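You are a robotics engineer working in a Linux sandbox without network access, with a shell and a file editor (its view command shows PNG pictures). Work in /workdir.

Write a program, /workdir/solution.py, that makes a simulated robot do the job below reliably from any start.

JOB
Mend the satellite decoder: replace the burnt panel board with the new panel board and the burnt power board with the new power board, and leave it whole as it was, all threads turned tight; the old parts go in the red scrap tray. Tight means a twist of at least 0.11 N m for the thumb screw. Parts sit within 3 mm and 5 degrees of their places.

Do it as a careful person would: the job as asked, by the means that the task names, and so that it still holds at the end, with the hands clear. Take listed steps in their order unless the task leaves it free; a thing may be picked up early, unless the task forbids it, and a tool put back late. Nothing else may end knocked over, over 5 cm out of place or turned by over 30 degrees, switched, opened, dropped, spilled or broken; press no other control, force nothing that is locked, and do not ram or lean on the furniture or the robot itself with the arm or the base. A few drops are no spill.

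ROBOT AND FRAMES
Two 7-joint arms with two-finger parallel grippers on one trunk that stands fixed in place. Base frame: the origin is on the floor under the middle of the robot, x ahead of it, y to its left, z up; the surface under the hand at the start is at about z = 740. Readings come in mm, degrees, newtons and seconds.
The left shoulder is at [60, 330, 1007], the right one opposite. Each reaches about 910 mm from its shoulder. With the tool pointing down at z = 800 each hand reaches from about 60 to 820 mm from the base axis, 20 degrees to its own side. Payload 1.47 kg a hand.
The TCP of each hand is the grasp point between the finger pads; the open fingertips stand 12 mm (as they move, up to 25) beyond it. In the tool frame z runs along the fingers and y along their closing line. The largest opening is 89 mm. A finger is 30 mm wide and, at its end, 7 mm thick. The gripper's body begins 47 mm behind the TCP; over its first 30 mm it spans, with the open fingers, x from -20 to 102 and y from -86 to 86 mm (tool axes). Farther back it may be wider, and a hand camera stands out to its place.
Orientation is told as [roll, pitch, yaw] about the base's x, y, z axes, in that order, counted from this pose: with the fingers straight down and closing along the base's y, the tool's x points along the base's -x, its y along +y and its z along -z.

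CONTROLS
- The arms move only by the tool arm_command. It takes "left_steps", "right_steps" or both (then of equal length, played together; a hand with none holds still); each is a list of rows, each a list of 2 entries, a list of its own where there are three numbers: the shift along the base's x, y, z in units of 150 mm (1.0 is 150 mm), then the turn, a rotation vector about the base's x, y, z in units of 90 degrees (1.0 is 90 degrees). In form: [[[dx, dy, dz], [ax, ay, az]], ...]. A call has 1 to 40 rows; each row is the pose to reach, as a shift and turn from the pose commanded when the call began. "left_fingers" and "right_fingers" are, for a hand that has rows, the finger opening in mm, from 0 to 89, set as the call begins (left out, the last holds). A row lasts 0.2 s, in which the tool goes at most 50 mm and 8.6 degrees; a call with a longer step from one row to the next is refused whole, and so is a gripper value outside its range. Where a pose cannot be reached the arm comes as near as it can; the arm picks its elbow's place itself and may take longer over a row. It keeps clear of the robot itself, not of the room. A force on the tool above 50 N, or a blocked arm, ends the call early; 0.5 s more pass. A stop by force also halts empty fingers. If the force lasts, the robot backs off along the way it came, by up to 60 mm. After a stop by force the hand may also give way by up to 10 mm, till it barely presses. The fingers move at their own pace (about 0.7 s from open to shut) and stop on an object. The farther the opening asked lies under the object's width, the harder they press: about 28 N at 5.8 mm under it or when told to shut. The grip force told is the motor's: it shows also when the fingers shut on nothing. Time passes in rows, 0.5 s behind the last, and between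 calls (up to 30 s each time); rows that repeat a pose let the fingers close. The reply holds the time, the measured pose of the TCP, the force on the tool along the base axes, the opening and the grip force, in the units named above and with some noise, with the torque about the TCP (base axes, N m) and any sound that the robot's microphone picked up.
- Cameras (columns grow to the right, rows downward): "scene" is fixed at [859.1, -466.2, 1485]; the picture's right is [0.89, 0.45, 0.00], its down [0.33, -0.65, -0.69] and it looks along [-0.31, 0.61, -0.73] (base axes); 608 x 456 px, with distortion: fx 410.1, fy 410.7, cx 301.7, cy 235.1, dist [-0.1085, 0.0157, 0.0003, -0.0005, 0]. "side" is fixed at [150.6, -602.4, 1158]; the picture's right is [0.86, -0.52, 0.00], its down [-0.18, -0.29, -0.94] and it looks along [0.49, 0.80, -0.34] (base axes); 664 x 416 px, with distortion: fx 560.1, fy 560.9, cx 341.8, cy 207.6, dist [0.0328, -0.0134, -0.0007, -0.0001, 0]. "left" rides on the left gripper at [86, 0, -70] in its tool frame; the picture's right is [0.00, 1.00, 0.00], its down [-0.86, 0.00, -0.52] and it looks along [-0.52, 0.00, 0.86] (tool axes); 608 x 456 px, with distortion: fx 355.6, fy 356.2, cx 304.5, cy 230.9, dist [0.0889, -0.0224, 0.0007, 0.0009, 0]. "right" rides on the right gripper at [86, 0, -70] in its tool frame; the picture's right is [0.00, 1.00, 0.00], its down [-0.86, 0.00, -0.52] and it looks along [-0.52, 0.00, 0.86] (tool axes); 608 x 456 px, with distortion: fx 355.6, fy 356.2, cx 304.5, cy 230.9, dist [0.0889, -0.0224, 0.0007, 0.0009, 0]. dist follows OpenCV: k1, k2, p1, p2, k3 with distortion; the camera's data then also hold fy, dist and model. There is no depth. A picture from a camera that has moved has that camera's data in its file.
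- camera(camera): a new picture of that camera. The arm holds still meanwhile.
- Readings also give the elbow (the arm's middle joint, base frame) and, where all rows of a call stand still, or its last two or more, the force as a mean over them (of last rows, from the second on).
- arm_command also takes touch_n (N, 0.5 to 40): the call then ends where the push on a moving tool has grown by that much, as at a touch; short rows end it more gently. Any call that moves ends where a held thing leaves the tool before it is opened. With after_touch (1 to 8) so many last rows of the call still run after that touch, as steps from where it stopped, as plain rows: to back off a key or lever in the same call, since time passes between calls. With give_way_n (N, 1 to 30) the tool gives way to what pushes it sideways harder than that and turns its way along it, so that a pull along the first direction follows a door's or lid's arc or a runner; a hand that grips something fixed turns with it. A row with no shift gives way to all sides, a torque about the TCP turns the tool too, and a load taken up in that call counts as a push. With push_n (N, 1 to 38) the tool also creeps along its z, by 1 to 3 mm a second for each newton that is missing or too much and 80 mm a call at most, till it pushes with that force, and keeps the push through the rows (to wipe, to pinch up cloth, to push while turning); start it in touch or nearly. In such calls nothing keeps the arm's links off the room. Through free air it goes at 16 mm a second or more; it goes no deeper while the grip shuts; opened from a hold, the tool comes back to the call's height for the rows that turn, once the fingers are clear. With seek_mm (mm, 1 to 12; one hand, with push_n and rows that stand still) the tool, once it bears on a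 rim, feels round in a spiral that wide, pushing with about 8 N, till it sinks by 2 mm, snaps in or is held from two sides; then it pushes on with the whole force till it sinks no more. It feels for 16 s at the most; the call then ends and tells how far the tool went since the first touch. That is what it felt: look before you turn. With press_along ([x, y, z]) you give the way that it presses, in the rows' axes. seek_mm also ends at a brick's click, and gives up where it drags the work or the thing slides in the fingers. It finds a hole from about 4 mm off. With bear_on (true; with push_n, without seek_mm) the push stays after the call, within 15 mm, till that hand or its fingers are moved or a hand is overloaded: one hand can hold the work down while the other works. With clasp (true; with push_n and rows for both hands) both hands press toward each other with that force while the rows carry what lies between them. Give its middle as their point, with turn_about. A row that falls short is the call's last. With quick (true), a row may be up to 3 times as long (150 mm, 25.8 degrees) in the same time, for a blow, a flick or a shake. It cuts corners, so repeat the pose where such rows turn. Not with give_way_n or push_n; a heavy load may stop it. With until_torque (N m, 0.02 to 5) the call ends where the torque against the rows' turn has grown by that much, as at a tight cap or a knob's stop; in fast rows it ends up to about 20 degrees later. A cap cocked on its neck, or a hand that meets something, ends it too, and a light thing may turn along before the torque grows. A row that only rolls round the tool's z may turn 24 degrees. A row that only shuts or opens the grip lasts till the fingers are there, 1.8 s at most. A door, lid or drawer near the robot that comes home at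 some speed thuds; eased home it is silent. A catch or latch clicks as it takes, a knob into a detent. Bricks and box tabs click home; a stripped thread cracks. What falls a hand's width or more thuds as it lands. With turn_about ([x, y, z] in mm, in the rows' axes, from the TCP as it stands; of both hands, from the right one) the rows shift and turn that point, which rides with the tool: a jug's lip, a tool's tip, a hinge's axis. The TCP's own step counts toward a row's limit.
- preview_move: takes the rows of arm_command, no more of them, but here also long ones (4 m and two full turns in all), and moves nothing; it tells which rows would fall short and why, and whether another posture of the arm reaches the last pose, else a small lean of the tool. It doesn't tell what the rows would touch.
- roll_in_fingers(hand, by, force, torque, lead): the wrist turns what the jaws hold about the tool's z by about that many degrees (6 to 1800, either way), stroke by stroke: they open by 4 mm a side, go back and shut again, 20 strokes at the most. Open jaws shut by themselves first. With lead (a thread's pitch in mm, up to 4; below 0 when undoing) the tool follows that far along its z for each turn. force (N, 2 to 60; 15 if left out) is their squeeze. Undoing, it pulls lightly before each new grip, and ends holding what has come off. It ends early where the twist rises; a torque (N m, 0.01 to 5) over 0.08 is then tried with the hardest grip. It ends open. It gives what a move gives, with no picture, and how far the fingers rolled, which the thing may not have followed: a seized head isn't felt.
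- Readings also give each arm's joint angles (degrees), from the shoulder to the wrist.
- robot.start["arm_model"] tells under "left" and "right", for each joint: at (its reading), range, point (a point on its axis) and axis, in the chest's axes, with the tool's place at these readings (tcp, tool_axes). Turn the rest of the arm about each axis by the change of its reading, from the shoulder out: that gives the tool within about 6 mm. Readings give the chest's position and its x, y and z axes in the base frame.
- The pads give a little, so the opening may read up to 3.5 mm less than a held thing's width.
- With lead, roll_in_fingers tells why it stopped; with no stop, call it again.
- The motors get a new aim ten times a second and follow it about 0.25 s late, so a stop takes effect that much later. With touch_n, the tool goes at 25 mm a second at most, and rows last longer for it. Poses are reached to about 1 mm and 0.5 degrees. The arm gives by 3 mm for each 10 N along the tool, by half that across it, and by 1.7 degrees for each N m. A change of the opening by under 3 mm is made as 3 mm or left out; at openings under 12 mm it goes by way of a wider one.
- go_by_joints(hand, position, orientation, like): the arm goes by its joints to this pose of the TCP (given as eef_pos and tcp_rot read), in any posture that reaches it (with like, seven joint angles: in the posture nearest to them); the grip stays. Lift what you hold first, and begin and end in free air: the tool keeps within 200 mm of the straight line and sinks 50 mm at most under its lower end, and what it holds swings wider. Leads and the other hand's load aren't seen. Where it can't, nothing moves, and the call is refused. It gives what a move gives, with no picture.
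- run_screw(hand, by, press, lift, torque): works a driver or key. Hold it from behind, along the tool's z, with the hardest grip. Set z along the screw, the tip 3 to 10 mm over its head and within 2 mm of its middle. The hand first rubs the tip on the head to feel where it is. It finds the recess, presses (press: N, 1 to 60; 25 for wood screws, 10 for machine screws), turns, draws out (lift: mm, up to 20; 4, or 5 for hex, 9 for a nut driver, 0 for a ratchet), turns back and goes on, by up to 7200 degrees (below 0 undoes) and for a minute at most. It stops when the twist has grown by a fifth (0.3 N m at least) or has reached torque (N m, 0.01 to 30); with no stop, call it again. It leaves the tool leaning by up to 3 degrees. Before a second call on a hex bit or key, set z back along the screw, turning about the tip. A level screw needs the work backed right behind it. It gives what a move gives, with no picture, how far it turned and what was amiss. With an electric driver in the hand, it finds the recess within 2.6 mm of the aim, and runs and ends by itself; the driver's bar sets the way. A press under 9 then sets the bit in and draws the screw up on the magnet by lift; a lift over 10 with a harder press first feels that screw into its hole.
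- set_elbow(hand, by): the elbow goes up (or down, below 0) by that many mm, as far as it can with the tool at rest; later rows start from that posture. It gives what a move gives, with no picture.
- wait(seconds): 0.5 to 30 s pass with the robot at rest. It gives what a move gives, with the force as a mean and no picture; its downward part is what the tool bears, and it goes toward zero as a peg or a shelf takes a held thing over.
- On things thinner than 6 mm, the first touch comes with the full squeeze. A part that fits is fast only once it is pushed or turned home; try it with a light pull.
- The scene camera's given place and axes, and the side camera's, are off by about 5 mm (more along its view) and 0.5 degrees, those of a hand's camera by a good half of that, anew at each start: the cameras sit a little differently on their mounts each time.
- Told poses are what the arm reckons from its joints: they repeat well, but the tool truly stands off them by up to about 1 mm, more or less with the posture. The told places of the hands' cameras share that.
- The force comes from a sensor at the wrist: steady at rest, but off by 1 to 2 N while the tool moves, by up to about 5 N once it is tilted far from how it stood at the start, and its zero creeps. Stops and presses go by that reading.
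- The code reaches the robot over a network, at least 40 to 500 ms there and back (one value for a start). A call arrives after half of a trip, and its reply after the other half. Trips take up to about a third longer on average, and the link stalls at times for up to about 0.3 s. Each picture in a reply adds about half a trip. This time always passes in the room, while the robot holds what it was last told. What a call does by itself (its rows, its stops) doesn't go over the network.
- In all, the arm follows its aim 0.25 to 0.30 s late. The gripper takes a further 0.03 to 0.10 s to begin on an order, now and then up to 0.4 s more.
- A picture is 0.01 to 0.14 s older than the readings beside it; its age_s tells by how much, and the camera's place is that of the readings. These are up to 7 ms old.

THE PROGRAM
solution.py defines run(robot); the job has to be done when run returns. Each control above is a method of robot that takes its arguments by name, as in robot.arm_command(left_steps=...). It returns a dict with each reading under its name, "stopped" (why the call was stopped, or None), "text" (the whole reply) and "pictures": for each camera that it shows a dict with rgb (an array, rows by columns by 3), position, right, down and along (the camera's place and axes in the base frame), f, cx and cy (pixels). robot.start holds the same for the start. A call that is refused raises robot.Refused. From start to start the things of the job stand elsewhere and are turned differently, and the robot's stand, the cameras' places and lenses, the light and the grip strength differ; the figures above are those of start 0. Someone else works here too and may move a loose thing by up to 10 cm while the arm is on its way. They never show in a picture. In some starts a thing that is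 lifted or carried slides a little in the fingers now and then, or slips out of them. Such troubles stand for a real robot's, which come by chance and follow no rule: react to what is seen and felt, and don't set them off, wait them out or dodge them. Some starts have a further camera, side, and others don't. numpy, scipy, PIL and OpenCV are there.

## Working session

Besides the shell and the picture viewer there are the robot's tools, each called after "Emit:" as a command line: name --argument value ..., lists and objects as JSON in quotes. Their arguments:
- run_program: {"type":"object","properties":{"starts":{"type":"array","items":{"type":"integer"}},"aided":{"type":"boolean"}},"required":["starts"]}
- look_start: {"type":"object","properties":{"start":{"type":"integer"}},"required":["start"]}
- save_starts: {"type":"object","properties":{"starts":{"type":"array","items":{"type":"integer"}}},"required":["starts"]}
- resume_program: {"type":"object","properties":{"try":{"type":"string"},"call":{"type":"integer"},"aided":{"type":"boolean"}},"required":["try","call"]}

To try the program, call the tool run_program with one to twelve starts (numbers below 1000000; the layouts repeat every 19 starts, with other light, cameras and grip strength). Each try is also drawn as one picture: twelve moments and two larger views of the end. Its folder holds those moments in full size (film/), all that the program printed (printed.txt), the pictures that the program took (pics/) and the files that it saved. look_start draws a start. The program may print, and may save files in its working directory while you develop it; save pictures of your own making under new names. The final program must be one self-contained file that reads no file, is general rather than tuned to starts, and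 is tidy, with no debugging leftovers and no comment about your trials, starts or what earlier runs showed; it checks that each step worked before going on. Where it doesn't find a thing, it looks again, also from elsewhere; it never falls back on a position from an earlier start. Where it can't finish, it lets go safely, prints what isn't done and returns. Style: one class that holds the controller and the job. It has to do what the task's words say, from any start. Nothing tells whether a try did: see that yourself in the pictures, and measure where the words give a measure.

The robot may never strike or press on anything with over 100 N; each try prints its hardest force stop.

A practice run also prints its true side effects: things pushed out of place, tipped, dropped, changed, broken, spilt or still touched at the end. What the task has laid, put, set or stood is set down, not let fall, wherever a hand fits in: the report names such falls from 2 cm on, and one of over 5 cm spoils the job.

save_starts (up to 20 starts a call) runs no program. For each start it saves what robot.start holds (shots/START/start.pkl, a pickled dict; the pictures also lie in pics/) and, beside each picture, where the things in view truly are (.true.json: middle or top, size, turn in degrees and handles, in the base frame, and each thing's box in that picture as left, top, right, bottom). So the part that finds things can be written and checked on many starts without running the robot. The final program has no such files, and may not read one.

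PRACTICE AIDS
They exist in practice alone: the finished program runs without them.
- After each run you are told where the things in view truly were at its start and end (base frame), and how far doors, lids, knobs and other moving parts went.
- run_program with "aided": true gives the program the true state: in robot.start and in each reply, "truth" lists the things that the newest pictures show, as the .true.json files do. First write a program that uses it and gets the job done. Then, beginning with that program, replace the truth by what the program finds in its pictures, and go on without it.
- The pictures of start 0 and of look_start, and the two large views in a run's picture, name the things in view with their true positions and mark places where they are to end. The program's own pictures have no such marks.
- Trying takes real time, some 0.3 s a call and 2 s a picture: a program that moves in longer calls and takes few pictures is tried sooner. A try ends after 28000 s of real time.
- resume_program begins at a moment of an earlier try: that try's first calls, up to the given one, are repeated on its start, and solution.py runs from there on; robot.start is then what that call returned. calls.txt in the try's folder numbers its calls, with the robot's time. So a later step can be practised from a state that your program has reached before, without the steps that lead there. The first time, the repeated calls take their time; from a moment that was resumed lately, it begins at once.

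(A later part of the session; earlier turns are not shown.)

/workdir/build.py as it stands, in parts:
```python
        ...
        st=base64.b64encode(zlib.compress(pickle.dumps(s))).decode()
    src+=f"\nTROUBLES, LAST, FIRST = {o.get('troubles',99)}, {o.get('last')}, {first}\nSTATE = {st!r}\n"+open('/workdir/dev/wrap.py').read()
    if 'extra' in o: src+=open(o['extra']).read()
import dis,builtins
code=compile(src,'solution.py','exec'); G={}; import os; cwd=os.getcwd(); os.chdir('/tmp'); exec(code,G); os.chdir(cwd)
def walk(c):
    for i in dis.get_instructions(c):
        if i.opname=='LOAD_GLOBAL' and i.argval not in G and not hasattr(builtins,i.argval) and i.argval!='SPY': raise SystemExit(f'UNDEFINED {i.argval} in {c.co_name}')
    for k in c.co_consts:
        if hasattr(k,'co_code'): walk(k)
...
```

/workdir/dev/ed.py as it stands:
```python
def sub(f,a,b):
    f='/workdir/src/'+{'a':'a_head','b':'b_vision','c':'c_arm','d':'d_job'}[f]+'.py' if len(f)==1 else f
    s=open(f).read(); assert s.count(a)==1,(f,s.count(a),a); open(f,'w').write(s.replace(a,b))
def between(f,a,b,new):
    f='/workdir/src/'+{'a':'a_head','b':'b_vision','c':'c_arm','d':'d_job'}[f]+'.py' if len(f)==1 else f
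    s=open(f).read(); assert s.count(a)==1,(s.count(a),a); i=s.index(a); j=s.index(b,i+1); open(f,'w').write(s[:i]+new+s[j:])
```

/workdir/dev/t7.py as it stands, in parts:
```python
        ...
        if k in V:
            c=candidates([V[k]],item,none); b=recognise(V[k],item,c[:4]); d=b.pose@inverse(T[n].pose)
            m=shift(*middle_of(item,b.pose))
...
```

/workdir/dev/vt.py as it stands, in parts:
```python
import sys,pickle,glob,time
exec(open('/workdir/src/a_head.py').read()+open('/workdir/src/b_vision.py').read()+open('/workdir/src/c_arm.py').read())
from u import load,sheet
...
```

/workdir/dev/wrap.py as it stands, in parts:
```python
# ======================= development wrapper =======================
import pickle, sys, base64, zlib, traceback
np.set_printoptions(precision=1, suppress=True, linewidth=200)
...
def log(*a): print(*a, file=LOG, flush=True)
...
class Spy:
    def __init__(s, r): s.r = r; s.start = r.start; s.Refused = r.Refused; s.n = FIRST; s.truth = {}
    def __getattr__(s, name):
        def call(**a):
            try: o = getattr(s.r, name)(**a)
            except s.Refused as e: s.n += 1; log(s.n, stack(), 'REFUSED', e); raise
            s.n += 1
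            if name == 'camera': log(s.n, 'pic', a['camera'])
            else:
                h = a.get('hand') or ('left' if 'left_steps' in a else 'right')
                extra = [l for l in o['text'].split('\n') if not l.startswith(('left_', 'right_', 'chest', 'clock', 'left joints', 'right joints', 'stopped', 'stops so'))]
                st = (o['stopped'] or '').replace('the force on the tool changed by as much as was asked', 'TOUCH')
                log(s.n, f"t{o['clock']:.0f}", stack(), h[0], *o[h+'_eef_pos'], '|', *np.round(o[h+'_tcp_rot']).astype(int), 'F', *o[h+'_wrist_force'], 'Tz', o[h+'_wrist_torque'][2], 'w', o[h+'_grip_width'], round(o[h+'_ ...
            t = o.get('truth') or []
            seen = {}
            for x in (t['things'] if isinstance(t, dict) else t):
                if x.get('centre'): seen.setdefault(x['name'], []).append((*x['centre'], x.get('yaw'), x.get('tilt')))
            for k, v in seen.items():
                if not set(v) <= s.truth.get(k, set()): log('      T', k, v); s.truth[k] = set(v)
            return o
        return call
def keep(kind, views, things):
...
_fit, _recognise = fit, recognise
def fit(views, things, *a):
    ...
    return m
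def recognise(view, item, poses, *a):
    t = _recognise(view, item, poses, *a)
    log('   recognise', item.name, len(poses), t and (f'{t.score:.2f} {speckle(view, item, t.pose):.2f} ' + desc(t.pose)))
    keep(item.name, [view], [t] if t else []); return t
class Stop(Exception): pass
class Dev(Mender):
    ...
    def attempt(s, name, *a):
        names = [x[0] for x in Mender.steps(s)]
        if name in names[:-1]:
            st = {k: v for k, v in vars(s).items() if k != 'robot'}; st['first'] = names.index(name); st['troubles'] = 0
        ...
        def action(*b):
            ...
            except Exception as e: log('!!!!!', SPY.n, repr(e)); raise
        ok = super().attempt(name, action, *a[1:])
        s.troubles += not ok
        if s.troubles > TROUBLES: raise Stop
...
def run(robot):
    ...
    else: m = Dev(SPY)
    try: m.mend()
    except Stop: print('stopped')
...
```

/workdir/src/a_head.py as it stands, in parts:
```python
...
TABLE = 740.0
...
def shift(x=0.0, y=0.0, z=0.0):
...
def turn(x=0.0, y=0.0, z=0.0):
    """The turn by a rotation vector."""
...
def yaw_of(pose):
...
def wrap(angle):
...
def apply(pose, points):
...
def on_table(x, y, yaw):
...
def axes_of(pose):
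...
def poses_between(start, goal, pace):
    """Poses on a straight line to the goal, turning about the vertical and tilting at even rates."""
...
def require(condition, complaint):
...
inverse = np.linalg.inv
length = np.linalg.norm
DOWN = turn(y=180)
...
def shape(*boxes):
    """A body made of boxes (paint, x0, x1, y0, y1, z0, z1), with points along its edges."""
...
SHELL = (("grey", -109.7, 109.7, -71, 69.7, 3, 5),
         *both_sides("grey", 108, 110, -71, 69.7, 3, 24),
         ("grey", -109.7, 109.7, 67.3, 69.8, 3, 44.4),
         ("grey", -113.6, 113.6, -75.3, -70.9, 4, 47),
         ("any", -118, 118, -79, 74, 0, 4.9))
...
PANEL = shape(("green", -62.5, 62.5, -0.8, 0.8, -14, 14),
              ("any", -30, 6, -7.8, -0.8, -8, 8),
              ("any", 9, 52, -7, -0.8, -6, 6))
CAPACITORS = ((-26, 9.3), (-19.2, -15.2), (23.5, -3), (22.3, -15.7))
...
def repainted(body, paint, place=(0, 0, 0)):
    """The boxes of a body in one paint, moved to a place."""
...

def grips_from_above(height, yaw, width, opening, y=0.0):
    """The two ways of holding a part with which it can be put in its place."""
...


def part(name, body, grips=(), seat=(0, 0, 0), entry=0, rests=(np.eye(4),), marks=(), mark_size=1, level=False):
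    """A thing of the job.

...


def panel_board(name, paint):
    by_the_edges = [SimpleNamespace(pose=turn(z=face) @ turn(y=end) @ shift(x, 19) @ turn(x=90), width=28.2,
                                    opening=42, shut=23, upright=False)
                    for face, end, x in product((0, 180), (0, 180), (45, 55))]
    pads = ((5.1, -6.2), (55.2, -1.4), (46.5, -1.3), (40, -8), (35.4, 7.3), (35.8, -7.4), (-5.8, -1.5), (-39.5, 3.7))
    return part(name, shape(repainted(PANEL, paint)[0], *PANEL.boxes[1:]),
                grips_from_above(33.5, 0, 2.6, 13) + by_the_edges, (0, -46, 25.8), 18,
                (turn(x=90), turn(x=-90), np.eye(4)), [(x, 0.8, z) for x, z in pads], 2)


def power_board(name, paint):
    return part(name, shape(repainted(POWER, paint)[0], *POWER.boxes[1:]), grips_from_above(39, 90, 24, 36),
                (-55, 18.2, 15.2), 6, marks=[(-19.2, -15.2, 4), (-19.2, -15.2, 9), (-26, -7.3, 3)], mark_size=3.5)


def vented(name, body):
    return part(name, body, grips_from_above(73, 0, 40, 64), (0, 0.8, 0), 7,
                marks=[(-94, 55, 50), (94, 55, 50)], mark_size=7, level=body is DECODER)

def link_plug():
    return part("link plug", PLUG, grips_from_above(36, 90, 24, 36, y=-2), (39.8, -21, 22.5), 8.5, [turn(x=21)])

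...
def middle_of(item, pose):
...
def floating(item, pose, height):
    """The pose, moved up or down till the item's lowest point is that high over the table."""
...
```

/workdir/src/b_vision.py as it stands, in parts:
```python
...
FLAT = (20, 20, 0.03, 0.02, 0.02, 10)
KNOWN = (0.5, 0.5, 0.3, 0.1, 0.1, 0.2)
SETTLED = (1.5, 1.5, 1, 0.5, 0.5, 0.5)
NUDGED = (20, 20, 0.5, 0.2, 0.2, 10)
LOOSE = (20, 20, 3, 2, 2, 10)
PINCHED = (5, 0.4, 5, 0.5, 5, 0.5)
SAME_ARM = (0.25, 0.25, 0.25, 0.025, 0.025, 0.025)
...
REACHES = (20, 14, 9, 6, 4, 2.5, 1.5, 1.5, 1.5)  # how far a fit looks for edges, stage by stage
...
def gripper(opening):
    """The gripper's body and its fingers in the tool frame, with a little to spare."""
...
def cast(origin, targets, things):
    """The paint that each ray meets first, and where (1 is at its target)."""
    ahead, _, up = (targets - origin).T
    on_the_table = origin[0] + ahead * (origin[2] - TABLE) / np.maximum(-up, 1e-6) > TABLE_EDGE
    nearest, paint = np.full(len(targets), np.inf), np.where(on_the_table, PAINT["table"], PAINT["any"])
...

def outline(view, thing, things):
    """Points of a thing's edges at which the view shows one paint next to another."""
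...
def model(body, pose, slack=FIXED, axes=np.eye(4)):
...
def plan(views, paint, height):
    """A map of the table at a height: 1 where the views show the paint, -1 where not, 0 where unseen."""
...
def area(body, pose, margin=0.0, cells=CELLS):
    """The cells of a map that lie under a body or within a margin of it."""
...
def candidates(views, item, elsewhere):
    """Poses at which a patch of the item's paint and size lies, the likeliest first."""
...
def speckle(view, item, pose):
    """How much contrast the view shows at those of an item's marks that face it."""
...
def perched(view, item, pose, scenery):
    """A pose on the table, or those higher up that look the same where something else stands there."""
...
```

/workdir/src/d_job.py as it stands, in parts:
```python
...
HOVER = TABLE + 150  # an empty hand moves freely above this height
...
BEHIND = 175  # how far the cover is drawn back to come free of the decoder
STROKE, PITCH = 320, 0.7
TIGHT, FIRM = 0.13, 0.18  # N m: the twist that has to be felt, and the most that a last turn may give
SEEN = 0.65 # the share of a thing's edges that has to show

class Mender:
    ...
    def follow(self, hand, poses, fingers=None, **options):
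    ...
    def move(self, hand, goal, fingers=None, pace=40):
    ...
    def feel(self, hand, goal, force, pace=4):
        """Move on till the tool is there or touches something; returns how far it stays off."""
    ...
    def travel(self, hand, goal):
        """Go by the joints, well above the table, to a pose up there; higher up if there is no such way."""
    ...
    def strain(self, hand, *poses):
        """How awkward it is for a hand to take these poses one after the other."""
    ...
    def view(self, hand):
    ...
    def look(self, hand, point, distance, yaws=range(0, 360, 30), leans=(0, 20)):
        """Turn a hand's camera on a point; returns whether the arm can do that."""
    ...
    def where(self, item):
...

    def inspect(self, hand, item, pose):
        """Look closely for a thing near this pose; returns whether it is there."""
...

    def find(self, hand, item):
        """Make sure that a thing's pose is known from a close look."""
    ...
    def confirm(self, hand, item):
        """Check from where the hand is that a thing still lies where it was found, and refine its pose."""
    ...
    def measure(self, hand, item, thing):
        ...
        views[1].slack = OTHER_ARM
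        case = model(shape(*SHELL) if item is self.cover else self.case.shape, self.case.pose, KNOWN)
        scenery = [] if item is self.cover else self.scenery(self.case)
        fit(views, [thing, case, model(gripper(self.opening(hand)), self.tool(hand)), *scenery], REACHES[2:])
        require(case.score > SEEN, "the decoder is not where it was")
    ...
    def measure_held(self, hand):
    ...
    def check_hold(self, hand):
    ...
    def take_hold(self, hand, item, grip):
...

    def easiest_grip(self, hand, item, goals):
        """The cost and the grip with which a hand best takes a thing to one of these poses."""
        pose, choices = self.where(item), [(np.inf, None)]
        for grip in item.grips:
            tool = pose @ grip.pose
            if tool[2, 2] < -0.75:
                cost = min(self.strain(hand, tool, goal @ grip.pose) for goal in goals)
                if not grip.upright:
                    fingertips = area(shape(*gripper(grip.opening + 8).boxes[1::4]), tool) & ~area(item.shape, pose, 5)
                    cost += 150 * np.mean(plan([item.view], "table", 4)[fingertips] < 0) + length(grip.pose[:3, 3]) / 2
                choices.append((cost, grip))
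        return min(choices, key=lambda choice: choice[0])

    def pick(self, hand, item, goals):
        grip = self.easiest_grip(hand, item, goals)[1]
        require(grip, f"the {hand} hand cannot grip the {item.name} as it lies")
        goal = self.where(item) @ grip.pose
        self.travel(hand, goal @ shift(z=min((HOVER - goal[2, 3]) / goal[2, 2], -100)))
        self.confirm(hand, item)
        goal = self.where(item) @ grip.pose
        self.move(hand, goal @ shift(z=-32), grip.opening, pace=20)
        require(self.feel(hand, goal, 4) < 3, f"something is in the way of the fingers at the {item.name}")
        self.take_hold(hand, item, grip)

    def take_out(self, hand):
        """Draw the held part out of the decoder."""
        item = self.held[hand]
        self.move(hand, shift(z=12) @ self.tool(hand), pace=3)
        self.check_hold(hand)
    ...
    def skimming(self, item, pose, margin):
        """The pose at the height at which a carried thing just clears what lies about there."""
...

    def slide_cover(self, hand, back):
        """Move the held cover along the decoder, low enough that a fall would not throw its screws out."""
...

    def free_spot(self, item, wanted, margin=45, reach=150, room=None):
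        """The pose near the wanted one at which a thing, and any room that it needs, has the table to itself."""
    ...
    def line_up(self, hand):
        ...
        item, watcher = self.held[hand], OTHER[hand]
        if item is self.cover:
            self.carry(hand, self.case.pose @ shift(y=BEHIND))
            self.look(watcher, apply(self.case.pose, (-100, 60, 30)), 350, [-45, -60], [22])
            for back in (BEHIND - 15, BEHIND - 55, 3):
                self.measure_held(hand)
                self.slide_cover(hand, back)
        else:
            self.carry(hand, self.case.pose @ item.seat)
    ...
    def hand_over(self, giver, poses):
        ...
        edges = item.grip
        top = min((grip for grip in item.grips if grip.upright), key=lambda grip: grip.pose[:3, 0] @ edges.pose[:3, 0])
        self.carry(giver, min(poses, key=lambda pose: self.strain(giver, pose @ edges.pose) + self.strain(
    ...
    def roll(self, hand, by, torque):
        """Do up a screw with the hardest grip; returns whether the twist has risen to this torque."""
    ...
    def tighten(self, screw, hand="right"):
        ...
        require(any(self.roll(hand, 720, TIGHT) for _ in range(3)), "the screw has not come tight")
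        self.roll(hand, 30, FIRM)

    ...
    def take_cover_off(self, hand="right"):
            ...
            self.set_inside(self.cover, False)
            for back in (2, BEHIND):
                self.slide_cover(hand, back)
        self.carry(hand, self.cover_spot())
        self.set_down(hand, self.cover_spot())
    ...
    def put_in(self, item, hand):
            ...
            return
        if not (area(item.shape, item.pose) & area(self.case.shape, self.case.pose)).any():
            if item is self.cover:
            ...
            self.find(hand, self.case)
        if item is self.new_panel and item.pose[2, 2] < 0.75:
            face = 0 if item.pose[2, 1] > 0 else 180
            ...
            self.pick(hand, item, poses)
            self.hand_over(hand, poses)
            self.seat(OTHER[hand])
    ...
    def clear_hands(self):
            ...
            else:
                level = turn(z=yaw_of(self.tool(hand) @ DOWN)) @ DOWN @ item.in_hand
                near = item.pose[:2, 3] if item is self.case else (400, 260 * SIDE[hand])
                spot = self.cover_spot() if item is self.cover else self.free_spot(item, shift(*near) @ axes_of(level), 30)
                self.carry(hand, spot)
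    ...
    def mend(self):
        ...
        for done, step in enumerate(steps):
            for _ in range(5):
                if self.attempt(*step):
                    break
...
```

```bash
cd /workdir && rm -rf src_028 && cp -r src src_028 && cd dev && cat > /tmp/e.py <<'E'
from ed import *
between('a','def grips_from_above','def part(','''def grip_at(pose, width, opening, shut=0, cost=0):
    """A pose of the tool on a part: how wide the part is there, and how far the fingers open and shut."""
    return SimpleNamespace(pose=pose, width=width, opening=opening, shut=shut, cost=cost, misses=0)


def grips_from_above(place, yaw, *fingers):
    return [grip_at(shift(*place) @ turn(z=yaw + half) @ DOWN, *fingers) for half in (0, 180)]


''')
between('a','def panel_board','def power_board','''def panel_board(name, paint):
    by_the_top = [grip for x in (0, -40, 40) for grip in grips_from_above((x, 0, 33.5), 0, 2.6, 13, 0, abs(x))]
    by_the_edges = [grip_at(turn(z=face) @ turn(y=end) @ shift(x, depth) @ turn(x=90), 28.2, 38, 23, abs(x - 47))
                    for (face, depth), end, x in product(((0, 19), (180, 21.5)), (0, 180), (8, 20, 32, 45, 55))]
    pads = ((5.1, -6.2), (55.2, -1.4), (46.5, -1.3), (40, -8), (35.4, 7.3), (35.8, -7.4), (-5.8, -1.5), (-39.5, 3.7))
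    marks = [(x, 0.8, z) for x, z in pads] + list(product((-27, -19, -11), [-7.8], (-5.5, 5.5)))
    return part(name, shape(repainted(PANEL, paint)[0], *PANEL.boxes[1:]), by_the_top + by_the_edges,
                (0, -46, 25.8), 18, [turn(x=roll) for roll in (90, -90, 0)], marks, 2)


''')
sub('a','grips_from_above(39, 90, 24, 36),\n                (-55','grips_from_above((0, 0, 39), 90, 24, 36),\n                (-55')
sub('a','grips_from_above(73, 0, 40, 64)','grips_from_above((0, 0, 73), 0, 40, 64)')
sub('a','grips_from_above(36, 90, 24, 36, y=-2)','grips_from_above((0, -2, 36), 90, 24, 36)')
sub('a','''("any", -30, 6, -7.8, -0.8, -8, 8),
              ("any", 9, 52, -7, -0.8, -6, 6))''','''("any", -31.5, 5.5, -7.8, -0.8, -8, 8),
              ("any", 9, 52, -7, -0.8, -7.5, 6))''')
sub('b','''origin[0] + ahead * (origin[2] - TABLE)''','''origin[..., 0] + ahead * (origin[..., 2] - TABLE)''')
sub('b','''def outline(view''','''def overlap(body, pose, things):
    """The share of the lines between the corners of a body's boxes that run into any of the things."""
    ends = np.array([pair for corners in apply(pose, body.corners) for pair in product(corners, repeat=2)])
    return np.mean(cast(ends[:, 0], ends[:, 1], things)[1] < 1)


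def outline(view''')
sub('b','PINCHED =','FREE = (20, 20, 20, 15, 15, 15)\nPINCHED =')
s=open('/workdir/src/b_vision.py').read(); s=s[:s.index('def recognise')]+'''def recognise(views, item, poses, scenery=()):
    """The model that fits the views best, of those that start from these poses, either way round."""
    things, poses = [], [higher for pose in poses for higher in perched(views[0], item, pose, scenery)]
    for pose, yaw in product(poses, (0, 180)):
        middle = shift(*middle_of(item, pose))
        pose = middle @ turn(z=yaw) @ inverse(middle) @ pose
        loose = model(item.shape, pose, LOOSE if len(views) == 1 else FREE)
        fit(views, [loose, *scenery])
        level = shift(*loose.pose[:2, 3], pose[2, 3]) @ turn(z=yaw_of(loose.pose @ inverse(pose))) @ axes_of(pose)
        flat = model(item.shape, level, FLAT)
        fit(views, [flat, *scenery], REACHES[4:])
        things.append(flat if item.level or flat.score > loose.score - 0.05 else loose)
    best = max(thing.score for thing in things)
    return max((thing for thing in things if thing.score > best - 0.15),
               key=lambda thing: thing.score + 2 * np.mean([speckle(view, item, thing.pose) for view in views]))
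'''
open('/workdir/src/b_vision.py','w').write(s)
between('d','    def inspect','    def find(','''    def at_decoder(self, item, pose):
        return (area(item.shape, pose, 15) & area(self.case.shape, self.case.pose)).any()

    def inspect(self, hand, item, pose):
        """Look closely for a thing near this pose, from all round if it may lean on the decoder; is it there?"""
        for _ in range(3):
            aim, distance = middle_of(item, pose), 330 if item.shape.high.max() > 90 else 235
            plain = item.level or not self.at_decoder(item, pose)
            sides = [range(0, 360, 30)] if plain else [(yaw - 15, yaw + 15) for yaw in (0, 120, 240)]
            views = [self.view(hand) for yaws in sides if self.look(hand, aim, distance, yaws)]
            if not views:
                break
            thing = recognise(views, item, [pose, *self.candidates(views[:1], item)[:4]], self.scenery(item))
            if thing.score < SEEN:
                break
            pose = thing.pose
            if length(middle_of(item, pose) - aim) < 50:
                item.pose, item.view = pose, views[-1]
                return True
        return False

''')
between('d','    def easiest_grip','    def take_out','''    def easiest_grip(self, hand, item, goals):
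        """The cost and the grip with which a hand best takes a thing to one of these poses."""
        pose, choices = self.where(item), [(np.inf, None)]
        for grip in item.grips:
            tool = pose @ grip.pose
            if tool[2, 2] < -0.68:
                cost = grip.cost + min(self.strain(hand, tool, goal @ grip.pose) for goal in goals)
                if item.view and not item.inside:
                    fingertips = area(shape(*gripper(grip.opening + 10).boxes[1::4]), tool) & ~area(item.shape, pose, 5)
                    cost += np.sum(plan([item.view], "table", 4)[fingertips] < 0) + 60 * grip.misses
                    cost += 1500 * overlap(gripper(grip.opening), tool, self.scenery(item)) ** 0.7
                choices.append((cost, grip))
        return min(choices, key=lambda choice: choice[0])

    def pick(self, hand, item, goals):
        grip = self.easiest_grip(hand, item, goals)[1]
        require(grip, f"the {hand} hand cannot grip the {item.name} as it lies")
        goal = self.where(item) @ grip.pose
        self.travel(hand, goal @ shift(z=min((HOVER - goal[2, 3]) / goal[2, 2], -100)))
        self.confirm(hand, item)
        goal = self.where(item) @ grip.pose
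        grip.misses += 1
        self.move(hand, goal @ shift(z=-45 if self.at_decoder(item, item.pose) else -32), grip.opening, pace=20)
        require(self.feel(hand, goal, 4) < 3, f"something is in the way of the fingers at the {item.name}")
        self.take_hold(hand, item, grip)
        grip.misses -= 1

''')
sub('d',"self.move(hand, goal @ shift(z=-45 if self.at_decoder(item, item.pose) else -32), grip.opening, pace=20)","self.move(hand, goal @ shift(z=-45), grip.opening, pace=20)")
sub('d',"top = min((grip for grip in item.grips if grip.upright), key","top = min(item.grips[:2], key")
between('d','        if not (area(item.shape, item.pose) & area(self.case','            if item is self.cover:','        if not self.at_decoder(item, item.pose):\n')
between('d','        if item is self.new_panel and item.pose','            self.hand_over','''        if item is self.new_panel:
            flat = abs(item.pose[2, 1]) > 0.9 and item.pose[2, 3] < TABLE + 13
            face = 0 if item.pose[2, 1] > 0 else 180
            poses = [floating(item, on_table(420, 170, yaw) @ turn(x=45) @ turn(z=face), 62)
                     for yaw in range(-60, 61, 15)]
            self.pick(hand, item, poses)
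            require(flat and abs(item.grip.pose[0, 3]) > 40, f"the {item.name} has to be laid down and gripped anew")
''')
sub('d','''@ DOWN @ item.in_hand
                near''','''@ DOWN @ item.in_hand
                level = level @ turn(x=35 if item.grip.width < 5 else 0)  # a board on its edge is to lie flat
                near''')
# cover entry
sub('d','''            for back in (BEHIND - 15, BEHIND - 55, 3):
                self.measure_held(hand)
                self.slide_cover(hand, back)
''','''            for places in SLIDE_ON:
                self.measure_held(hand)
                self.slide_cover(hand, places)
''')
between('d','    def slide_cover','    def free_spot','''    def slide_cover(self, hand, places):
        """Move the held cover along the decoder, low enough that a fall would not throw its screws out."""
        over = self.skimming(self.cover, self.case.pose @ shift(y=BEHIND), 8) @ shift(y=-BEHIND)
        path = [self.tool(hand)]
        for aside, back, yaw in places:
            goal = over @ shift(aside, back - 70) @ turn(z=yaw) @ shift(y=70) @ inverse(self.cover.in_hand)
            path += [*poses_between(path[-1], goal, 12), goal, goal]
        self.follow(hand, path[1:])
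        self.check_hold(hand)

''')
sub('d','''            for back in (2, BEHIND):
                self.slide_cover(hand, back)
''','''            self.slide_cover(hand, SLIDE_OFF)
''')
sub('d','STROKE, PITCH =','''# Places of the cover's front edge: aside, back and turned. The cover is hardly wider than the decoder,
# so one of its sides goes on first and is laid against the decoder before the other one follows.
SLIDE_ON = (((-4, 160, 5),), ((-4, 141, 5), (1.5, 141, 5), (2.2, 133, 2), (2.5, 122, 0)), ((0, 120, 0), (0, 3, 0)))
SLIDE_OFF = ((0, 2, 0), (0, BEHIND, 0))
STROKE, PITCH =''')
sub('d','''        case = model(shape(*SHELL) if item is self.cover else self.case.shape, self.case.pose, KNOWN)
        scenery = [] if item is self.cover else self.scenery(self.case)
''','''        case, scenery = model(self.case.shape, self.case.pose, KNOWN), self.scenery(self.case)
        if item is self.cover:
            case, scenery = model(shape(*SHELL), self.case.pose, BRUSHED), []
''')
sub('b','SETTLED =','BRUSHED = (1.5, 1.5, 0.3, 0.1, 0.1, 1)\nSETTLED =')
sub('d','TIGHT, FIRM = 0.13, 0.18','TIGHT, FIRM = 0.13, 0.2')
sub('d','self.roll(hand, 30, FIRM)','self.roll(hand, 60, FIRM)')
sub('d','SEEN = 0.65 #','SEEN = 0.65  #')
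sub('d','for _ in range(5):\n                if self.attempt','for _ in range(8):\n                if self.attempt')
sub('/workdir/dev/wrap.py','''def recognise(view, item, poses, *a):
    t = _recognise(view, item, poses, *a)''','''def recognise(views, item, poses, *a):
    t0 = time.process_time(); t = _recognise(views, item, poses, *a); view = views[0]; t.starts = poses; t.scenery = a[0]''')
sub('/workdir/dev/wrap.py',"len(poses), t and","len(views), f'{time.process_time()-t0:.0f}s', t and")
sub('/workdir/dev/wrap.py',"keep(item.name, [view],","keep(item.name, views,")
sub('/workdir/dev/wrap.py',"import pickle, sys,","import pickle, time, sys,")
E
PYTHONPATH=$PYTHONPATH:/workdir/dev python /tmp/e.py && sed -i 's/recognise(V\[k\],/recognise([V[k]],/' t7.py && python t7.py 2>&1 | cut -c1-175
```

```text
6.123233995736766e-17
 0 | 3   2   2                          | 9   0  -2 >   5   1 1.00 0.25 0.04 | 2   2   8 >   0   1 0.83 0.35 0.12 | 3   2   0 >   5 180 0.94 0.00 0.00 4.8s
 1 | 3   3   0 >   3   0 0.99 0.20 0.03 | 9   2   2 >   2   0 1.00 0.25 0.04 | 2   2  -3 >   3   0 0.92 0.31 0.16 | 3   2   0 >   2 180 0.90 0.00 0.00 5.7s
 2 | 3   4   0 >   2   0 0.78 0.23 0.06 | 9   6  -2 >   5   1 1.00 0.23 0.03 | 2   8   1 >   6   1 0.93 0.26 0.15 | 3   4   0 >   5 180 0.87 0.00 0.00 5.8s
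 3 | 3   1   2 >   2   0 0.76 0.23 0.04 | 9   4  -3 >   3   1 1.00 0.27 0.05 | 2   3   2 >   3   0 0.92 0.43 0.13 | 3   2   0 >   3 180 0.84 0.00 0.00 5.9s
 4 | 3   4  -3 >   5   0 1.00 0.23 0.03 | 9   1  -2 >   6   1 1.00 0.26 0.04 | 2   4  -6 >   5   0 0.94 0.32 0.15 | 3   3   0 >   3 180 0.80 0.00 0.00 5.9s
 5 | 3   4   3 >   2   1 0.99 0.23 0.03 | 9   5   3 >   4   0 1.00 0.20 0.03 | 2   8   5 >   3   0 0.88 0.36 0.11 | 3   4   0 >   5 180 0.88 0.00 0.00 6.4s
 6 | 3   5  -1 >   5   0 0.53 0.28 0.03 | 9   3   3 >   3   0 1.00 0.24 0.04 | 2   1  10 >   4   0 0.91 0.36 0.13 | 3   4   0 >   7 180 0.86 0.00 0.00 4.7s
 7 | 3   3   4 >   8   0 0.59 0.20 0.02 | 9  11  -2 >   8   0 1.00 0.26 0.05 | 2   8  -1 >   9   1 0.93 0.31 0.16 | 3   8   0 >   6 180 0.89 0.00 0.00 4.4s
 8 | 3   8  -2                          | 9   4   4 >   5   1 1.00 0.28 0.04 | 2   4   7 >   2   0 0.83 0.38 0.12 | 3   1   0 >   6 180 0.87 0.00 0.00 3.7s
 9 | 3   5  -2 >   4   0 0.65 0.24 0.03 | 9   1  -5 >   1   1 1.00 0.23 0.04 | 2   6   4 >   1   0 0.91 0.29 0.15 | 3   2   0 >   5 179 0.89 0.00 0.00 4.6s
10 | 3   1   1 >   2   0 0.83 0.21 0.03 | 9   3   6 >   2   0 1.00 0.25 0.04 | 2   8   0 >   3   0 0.92 0.35 0.14 | 3   7   0 >   5 180 0.81 0.00 0.00 4.6s
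11 | 3   3   3 >   4   0 0.53 0.17 0.03 | 9   5   3 >   7   0 1.00 0.28 0.05 | 2   6  -6 >   8   0 0.96 0.40 0.13 | 3  10   0 >   6 180 0.87 0.00 0.00 4.6s
12 | 3   3   3                          | 9   2   4 >   2   1 1.00 0.26 0.03 | 2   4   7 >   0   1 0.91 0.37 0.16 | 3   8   0 >   3 180 0.86 0.00 0.00 3.8s
13 | 3   4   3 > 336 133 0.82 0.01 0.00 | 9   3   1 >   5   1 1.00 0.26 0.05 | 2   6   1 >   6   1 0.91 0.32 0.13 | 3   1   0 >   7 180 0.89 0.00 0.00 4.8s
14 | 3   3   4 >   3   0 0.60 0.18 0.02 | 9   2  -4 >   3   1 1.00 0.26 0.04 | 2   6   1 >   1   1 0.91 0.37 0.12 | 3   8   0 >   6   2 0.89 0.00 0.00 4.8s
15 | 3   6   1 >   2   2 0.58 0.26 0.02 | 9   3  -4 >   4   0 1.00 0.25 0.05 | 2   5  -5 >   4   0 0.93 0.40 0.14 | 3   2   0 >   4 180 0.89 0.00 0.00 4.7s
16 | 3   4   3 >   3   2 0.68 0.22 0.07 | 9   3   1 >   7   1 1.00 0.29 0.06 | 2   6   1 >   7   0 0.95 0.39 0.12 | 3   4   0 >   6 180 0.89 0.00 0.00 4.8s
17 | 3   4  -1 >   2   0 1.00 0.21 0.03 | 9   2   1 >   3   1 1.00 0.27 0.03 | 2  11   2 >   3   0 0.94 0.34 0.15 | 2   3   0 >   5 180 0.79 0.00 0.00 4.8s
18 | 3   3  -3 >   4   0 0.74 0.22 0.06 | 9   1  -2 >   2   0 1.00 0.26 0.04 | 2   3   5 >   1   0 0.93 0.44 0.13 | 3   3   0 >   2 179 0.78 0.00 0.00 4.9s
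```

```bash
cd /workdir && ls runs/028_start12 | grep -v "^f_\|^state" ; cat dev/rel.py | head -12; cat > /tmp/e.py <<'E'
from ed import *
W='/workdir/dev/wrap.py'
sub(W,'''        def call(**a):
''','''        def call(**a):
            if name == 'arm_command' and s.drop(a): return s.dropped
''')
sub(W,'''    def __getattr__(s, name):''','''    mender = None; busy = False
    def drop(s, a):
        h = 'left' if 'left_steps' in a else 'right'; rows = a[h + '_steps']; item = s.mender.held.get(h); f = sys._getframe(); names = []
        while f: names.append(f.f_code.co_name); f = f.f_back
        if s.busy or item is None or len(rows) < 7 or 'clear_hands' in names or not {'carry', 'slide_cover'} & set(names): return False
        key = next((k for k in DROPS if k.replace('_', ' ') in item.name and DROPS[k] > 0), None)
        if key is None or RNG.random() > (0.15 if 'hand_over' in names else 0.45 if key == 'cover' else 0.7): return False
        DROPS[key] -= 1; k = int(RNG.integers(1, len(rows))); s.busy = True
        if 'seat' in names and key != 'cover': k = max(k, int(RNG.integers(1, len(rows))))
        s.arm_command(**{h + '_steps': rows[:k]}); z = [[[0, 0, 0], [0, 0, 0]]]
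        s.arm_command(**{h + '_steps': z * 3, h + '_fingers': item.grip.width + 10})
        s.arm_command(**{h + '_steps': [[[0, 0, 0.2], [0, 0, 0]]] * 2})
        s.dropped = s.arm_command(**{h + '_steps': z, h + '_fingers': item.grip.shut}); s.busy = False
        log('DROP', s.n, item.name, k, len(rows)); return True
    def __getattr__(s, name):''')
sub(W,'''    try: m.mend()''','''    SPY.mender = m; globals()['RNG'] = np.random.default_rng(int(abs(sum(robot.start['right_joint angles']) * 10 + sum(robot.start['left_eef_pos']) * 70)) + SEED)
    try: m.mend()''')
sub(W,'''        ok = super().attempt(name, action, *a[1:])
''','''        try: action(*a[1:]); ok = True
        except (RuntimeError, s.robot.Refused): ok = False
''')
sub('/workdir/build.py','''\\nSTATE = {st!r}\\n"''','''\\nSTATE = {st!r}\\nSEED = {o.get('seed',0)}\\nDROPS = { {k.split(':')[0]:int(k.split(':')[1]) for k in o.get('drop','').split(',') if k} }\\n"''')
sub('/workdir/build.py',"i.argval!='SPY'","i.argval not in('SPY','RNG')")
E
PYTHONPATH=$PYTHONPATH:/workdir/dev python /tmp/e.py && python build.py dev troubles=16 drop=cover:2,new_panel:2
```

```text
calls.txt
film
film.png
log.txt
pics
printed.txt
solution.py
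import sys,re,glob,numpy as np
for f in sorted(sum([glob.glob(f'/workdir/runs/{r}*/log.txt') for r in sys.argv[1:]],[])):
    first={};last={}
    for l in open(f):
        m=re.match(r'\s+T (.*?) (\[.*)',l)
        if m: v=eval(m[2]); first.setdefault(m[1],v); last[m[1]]=v
    def rel(d,k):
        b=d['decoder base'][0]; a=np.radians(b[3]); R=np.array([[np.cos(a),np.sin(a),0],[-np.sin(a),np.cos(a),0],[0,0,1]])
        return [ (*np.round(R@(np.array(v[:3])-b[:3]),1).tolist(), round((v[3]-b[3]+180)%360-180), v[4]) for v in d[k]]
    print(f.split('/')[3],rel(first,'vented cover'),rel(last,'vented cover'),rel(first,'thumb screw'),rel(last,'thumb screw'))
```

Emit:
run_program --starts '[33,34,1,3,4,5,7,8]' --aided true

```text
start 33: the program ran to its end; ended at 951 s after 463 calls; force stops 0; side effects: none; picture: runs/029_start33/film.png
truly, at the start (base frame, mm): decoder base middle [575.0, 34.0, 763.0], turned -76.0 degrees; new power board middle [506.0, 463.0, 752.0], turned 149.0 degrees; new panel board middle [366.0, 250.0, 744.0], turned 64.0 degrees; vented cover middle [576.0, 34.0, 774.0], turned -76.0 degrees; thumb screw middle [607.0, 143.0, 789.0], turned -76.0 degrees; thumb screw middle [655.0, -47.0, 789.0], turned -76.0 degrees; red scrap tray top [650.0, -260.0, 744.0], turned -90.0 degrees; scrap tray middle [650.0, -260.0, 754.0], turned -90.0 degrees
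truly, at the end (base frame, mm): decoder base middle [451.0, -23.0, 763.0], turned -91.0 degrees; new power board middle [470.0, 31.0, 766.0], turned -91.0 degrees; new panel board middle [400.0, -21.0, 765.0], turned -91.0 degrees; vented cover middle [452.0, -22.0, 775.0], turned -92.0 degrees; thumb screw middle [707.0, 77.0, 747.0], turned -39.0 degrees; thumb screw middle [707.0, -102.0, 748.0], turned -81.0 degrees; burnt panel board middle [606.0, -241.0, 748.0], turned -91.0 degrees; burnt power board middle [680.0, -281.0, 756.0], turned -90.0 degrees; red scrap tray top [650.0, -260.0, 744.0], turned -90.0 degrees; scrap tray middle [650.0, -260.0, 754.0], turned -90.0 degrees; control board middle [390.0, -645.0, 756.0], turned -90.0 degrees
Not done: tighten thumb screw 1; tighten thumb screw 2; put the decoder back where it stood; draw the hands clear
clock 951.1 calls 463

start 34: the program ran to its end; ended at 684 s after 294 calls; force stops 0; side effects: none; picture: runs/029_start34/film.png
truly, at the start (base frame, mm): decoder base middle [588.0, 8.0, 763.0], turned -85.0 degrees; new power board middle [644.0, 185.0, 752.0], turned 11.0 degrees; new panel board middle [493.0, 323.0, 748.0], turned -170.0 degrees; vented cover middle [589.0, 9.0, 774.0], turned -85.0 degrees; thumb screw middle [638.0, 111.0, 789.0], turned -85.0 degrees; thumb screw middle [654.0, -85.0, 789.0], turned -85.0 degrees; red scrap tray top [650.0, -260.0, 744.0], turned -90.0 degrees; scrap tray middle [650.0, -260.0, 754.0], turned -90.0 degrees
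truly, at the end (base frame, mm): decoder base middle [451.0, -19.0, 763.0], turned -91.0 degrees; new power board middle [644.0, 185.0, 752.0], turned 11.0 degrees; new panel board middle [395.0, -11.0, 757.0], turned -90.0 degrees; vented cover middle [626.0, -18.0, 764.0], turned -91.0 degrees; link plug middle [474.0, -239.0, 745.0], turned -90.0 degrees; thumb screw middle [683.0, 79.0, 779.0], turned -52.0 degrees; thumb screw middle [682.0, -116.0, 779.0], turned -50.0 degrees; burnt panel board middle [604.0, -281.0, 748.0], turned -91.0 degrees; burnt power board middle [468.0, 36.0, 766.0], turned -91.0 degrees; red scrap tray top [650.0, -260.0, 744.0], turned -90.0 degrees; scrap tray middle [650.0, -260.0, 754.0], turned -90.0 degrees; control board middle [390.0, -645.0, 756.0], turned -90.0 degrees
Not done: fit the new panel board; put the link plug back; put the burnt power board in the tray; fit the new power board; put the cover back; tighten thumb screw 1; tighten thumb screw 2; put the decoder back where it stood; draw the hands clear
clock 684.0 calls 294

start 1: the program ran to its end; ended at 615 s after 276 calls; force stops 0; side effects: none; picture: runs/029_start1/film.png
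truly, at the start (base frame, mm): decoder base middle [468.0, 36.0, 763.0], turned -84.0 degrees; new power board middle [624.0, 410.0, 752.0], turned -3.0 degrees; new panel board middle [628.0, 250.0, 744.0], turned -86.0 degrees; vented cover middle [468.0, 36.0, 774.0], turned -84.0 degrees; thumb screw middle [514.0, 139.0, 789.0], turned -84.0 degrees; thumb screw middle [535.0, -56.0, 789.0], turned -84.0 degrees; red scrap tray top [650.0, -260.0, 744.0], turned -90.0 degrees
truly, at the end (base frame, mm): decoder base middle [451.0, -22.0, 763.0], turned -91.0 degrees; new power board middle [624.0, 410.0, 752.0], turned -3.0 degrees; new panel board middle [400.0, -22.0, 765.0], turned -91.0 degrees; vented cover middle [627.0, -24.0, 764.0], turned -91.0 degrees; link plug middle [475.0, -240.0, 745.0], turned -90.0 degrees; thumb screw middle [684.0, 74.0, 779.0], turned -53.0 degrees; thumb screw middle [682.0, -122.0, 779.0], turned -49.0 degrees; burnt panel board middle [602.0, -241.0, 748.0], turned -91.0 degrees; burnt power board middle [468.0, 33.0, 766.0], turned -91.0 degrees; red scrap tray top [650.0, -260.0, 744.0], turned -90.0 degrees; scrap tray middle [650.0, -260.0, 754.0], turned -90.0 degrees; control board middle [390.0, -645.0, 756.0], turned -90.0 degrees
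Not done: fit the new panel board; put the link plug back; put the burnt power board in the tray; fit the new power board; put the cover back; tighten thumb screw 1; tighten thumb screw 2; put the decoder back where it stood; draw the hands clear
clock 615.3 calls 276

start 3: the program ran to its end; ended at 672 s after 275 calls; force stops 0; side effects: none; picture: runs/029_start3/film.png
truly, at the start (base frame, mm): decoder base middle [556.0, -96.0, 763.0], turned -20.0 degrees; new power board middle [669.0, 104.0, 752.0], turned -152.0 degrees; new panel board middle [554.0, 94.0, 744.0], turned -135.0 degrees; vented cover middle [557.0, -96.0, 774.0], turned -20.0 degrees; thumb screw middle [484.0, -9.0, 789.0], turned -20.0 degrees; thumb screw middle [668.0, -75.0, 789.0], turned -20.0 degrees; red scrap tray top [700.0, -360.0, 744.0], turned -90.0 degrees; scrap tray middle [700.0, -360.0, 754.0], turned -90.0 degrees; decoder leaflet middle [842.0, 68.0, 873.0], turned -89.0 degrees
truly, at the end (base frame, mm): decoder base middle [372.0, -78.0, 763.0], turned -85.0 degrees; new power board middle [669.0, 104.0, 752.0], turned -152.0 degrees; new panel board middle [327.0, -65.0, 758.0], turned -88.0 degrees; vented cover middle [566.0, -79.0, 764.0], turned -90.0 degrees; link plug middle [479.0, -255.0, 745.0], turned -90.0 degrees; thumb screw middle [622.0, 19.0, 779.0], turned -49.0 degrees; thumb screw middle [622.0, -177.0, 779.0], turned -51.0 degrees; burnt panel board middle [651.0, -340.0, 748.0], turned -91.0 degrees; burnt power board middle [385.0, -22.0, 766.0], turned -85.0 degrees; red scrap tray top [700.0, -360.0, 744.0], turned -90.0 degrees; scrap tray middle [700.0, -360.0, 754.0], turned -90.0 degrees
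Not done: fit the new panel board; put the link plug back; put the burnt power board in the tray; fit the new power board; put the cover back; tighten thumb screw 1; tighten thumb screw 2; put the decoder back where it stood; draw the hands clear
clock 672.0 calls 275

start 4: the program ran to its end; ended at 1231 s after 467 calls; force stops 0; side effects: none; picture: runs/029_start4/film.png
truly, at the start (base frame, mm): decoder base middle [546.0, 47.0, 763.0], turned -111.0 degrees; new power board middle [423.0, 366.0, 752.0], turned -24.0 degrees; new panel board middle [647.0, 348.0, 744.0], turned 20.0 degrees; vented cover middle [547.0, 46.0, 774.0], turned -111.0 degrees; thumb screw middle [635.0, 118.0, 789.0], turned -111.0 degrees; thumb screw middle [565.0, -65.0, 789.0], turned -111.0 degrees; red scrap tray top [700.0, -210.0, 744.0], turned -90.0 degrees; scrap tray middle [700.0, -210.0, 754.0], turned -90.0 degrees
truly, at the end (base frame, mm): decoder base middle [545.0, 47.0, 763.0], turned -111.0 degrees; new power board middle [580.0, 93.0, 766.0], turned -111.0 degrees; new panel board middle [497.0, 65.0, 765.0], turned -111.0 degrees; vented cover middle [546.0, 47.0, 774.0], turned -111.0 degrees; thumb screw middle [634.0, 118.0, 789.0], turned -112.0 degrees; thumb screw middle [563.0, -65.0, 789.0], turned -107.0 degrees; burnt panel board middle [655.0, -189.0, 748.0], turned -92.0 degrees; burnt power board middle [729.0, -259.0, 756.0], turned -90.0 degrees; red scrap tray top [700.0, -210.0, 744.0], turned -90.0 degrees; control board middle [440.0, -595.0, 756.0], turned -90.0 degrees
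The decoder is mended.
clock 1230.5 calls 467

start 5: the program ran to its end; ended at 1178 s after 561 calls; force stops 0; side effects: none; picture: runs/029_start5/film.png
truly, at the start (base frame, mm): decoder base middle [567.0, 70.0, 763.0], turned -141.0 degrees; new power board middle [337.0, 192.0, 752.0], turned -149.0 degrees; new panel board middle [636.0, 350.0, 744.0], turned 27.0 degrees; vented cover middle [568.0, 70.0, 774.0], turned -141.0 degrees; thumb screw middle [680.0, 88.0, 789.0], turned -141.0 degrees; thumb screw middle [528.0, -36.0, 789.0], turned -141.0 degrees; red scrap tray top [650.0, -260.0, 744.0], turned -90.0 degrees
truly, at the end (base frame, mm): decoder base middle [450.0, -22.0, 763.0], turned -89.0 degrees; new power board middle [466.0, 32.0, 766.0], turned -89.0 degrees; new panel board middle [398.0, -23.0, 765.0], turned -89.0 degrees; vented cover middle [450.0, -23.0, 774.0], turned -89.0 degrees; thumb screw middle [506.0, 77.0, 789.0], turned -88.0 degrees; thumb screw middle [682.0, -119.0, 748.0], turned -88.0 degrees; burnt panel board middle [606.0, -282.0, 748.0], turned -91.0 degrees; burnt power board middle [680.0, -282.0, 756.0], turned -90.0 degrees; red scrap tray top [650.0, -260.0, 744.0], turned -90.0 degrees; scrap tray middle [650.0, -260.0, 754.0], turned -90.0 degrees; control board middle [390.0, -645.0, 756.0], turned -90.0 degrees
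Not done: tighten thumb screw 2; put the decoder back where it stood; draw the hands clear
clock 1178.3 calls 561

start 7: the program ran to its end; ended at 598 s after 349 calls; force stops 0; side effects: none; picture: runs/029_start7/film.png
truly, at the start (base frame, mm): decoder base middle [576.0, 83.0, 763.0], turned -94.0 degrees; new power board middle [662.0, 350.0, 752.0], turned -29.0 degrees; new panel board middle [313.0, 256.0, 744.0], turned -28.0 degrees; vented cover middle [577.0, 83.0, 774.0], turned -94.0 degrees; thumb screw middle [640.0, 177.0, 789.0], turned -94.0 degrees; thumb screw middle [627.0, -19.0, 789.0], turned -94.0 degrees; red scrap tray top [650.0, -260.0, 744.0], turned -90.0 degrees
truly, at the end (base frame, mm): decoder base middle [576.0, 83.0, 763.0], turned -94.0 degrees; new power board middle [662.0, 350.0, 752.0], turned -29.0 degrees; new panel board middle [313.0, 256.0, 744.0], turned -28.0 degrees; vented cover middle [577.0, 83.0, 774.0], turned -94.0 degrees; thumb screw middle [640.0, 177.0, 789.0], turned -94.0 degrees; thumb screw middle [627.0, -19.0, 789.0], turned -94.0 degrees; red scrap tray top [650.0, -260.0, 744.0], turned -90.0 degrees; scrap tray middle [650.0, -260.0, 754.0], turned -90.0 degrees; control board middle [390.0, -645.0, 756.0], turned -90.0 degrees
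Not done: bring the decoder within reach of both hands; set up the left camera; set up the right camera; take the cover off; pull the link plug; put the burnt panel board in the tray; fit the new panel board; put the link plug back; put the burnt power board in the tray; fit the new power board; put the cover back; tighten thumb screw 1; tighten thumb screw 2; put the decoder back where it stood; draw the hands clear
clock 598.2 calls 349

start 8: the program ran to its end; ended at 409 s after 289 calls; force stops 0; side effects: none; picture: runs/029_start8/film.png
truly, at the start (base frame, mm): decoder base middle [621.0, 140.0, 763.0], turned -124.0 degrees; new power board middle [423.0, 183.0, 752.0], turned 113.0 degrees; new panel board middle [679.0, 433.0, 744.0], turned 68.0 degrees; vented cover middle [622.0, 140.0, 774.0], turned -124.0 degrees; thumb screw middle [724.0, 190.0, 789.0], turned -124.0 degrees; thumb screw middle [615.0, 27.0, 789.0], turned -124.0 degrees; red scrap tray top [650.0, -210.0, 744.0], turned -90.0 degrees; scrap tray middle [650.0, -210.0, 754.0], turned -90.0 degrees
truly, at the end (base frame, mm): decoder base middle [621.0, 140.0, 763.0], turned -124.0 degrees; new power board middle [423.0, 183.0, 752.0], turned 113.0 degrees; new panel board middle [679.0, 433.0, 744.0], turned 68.0 degrees; vented cover middle [622.0, 140.0, 774.0], turned -124.0 degrees; thumb screw middle [724.0, 190.0, 789.0], turned -124.0 degrees; thumb screw middle [615.0, 27.0, 789.0], turned -124.0 degrees; red scrap tray top [650.0, -210.0, 744.0], turned -90.0 degrees; control board middle [390.0, -595.0, 756.0], turned -90.0 degrees; scrap tray middle [650.0, -210.0, 754.0], turned -90.0 degrees; fence unit panel middle [565.0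, -650.0, 766.0], turned -90.0 degrees
Not done: bring the decoder within reach of both hands; set up the left camera; set up the right camera; take the cover off; pull the link plug; put the burnt panel board in the tray; fit the new panel board; put the link plug back; put the burnt power board in the tray; fit the new power board; put the cover back; tighten thumb screw 1; tighten thumb screw 2; put the decoder back where it stood; draw the hands clear
clock 409.3 calls 289
```

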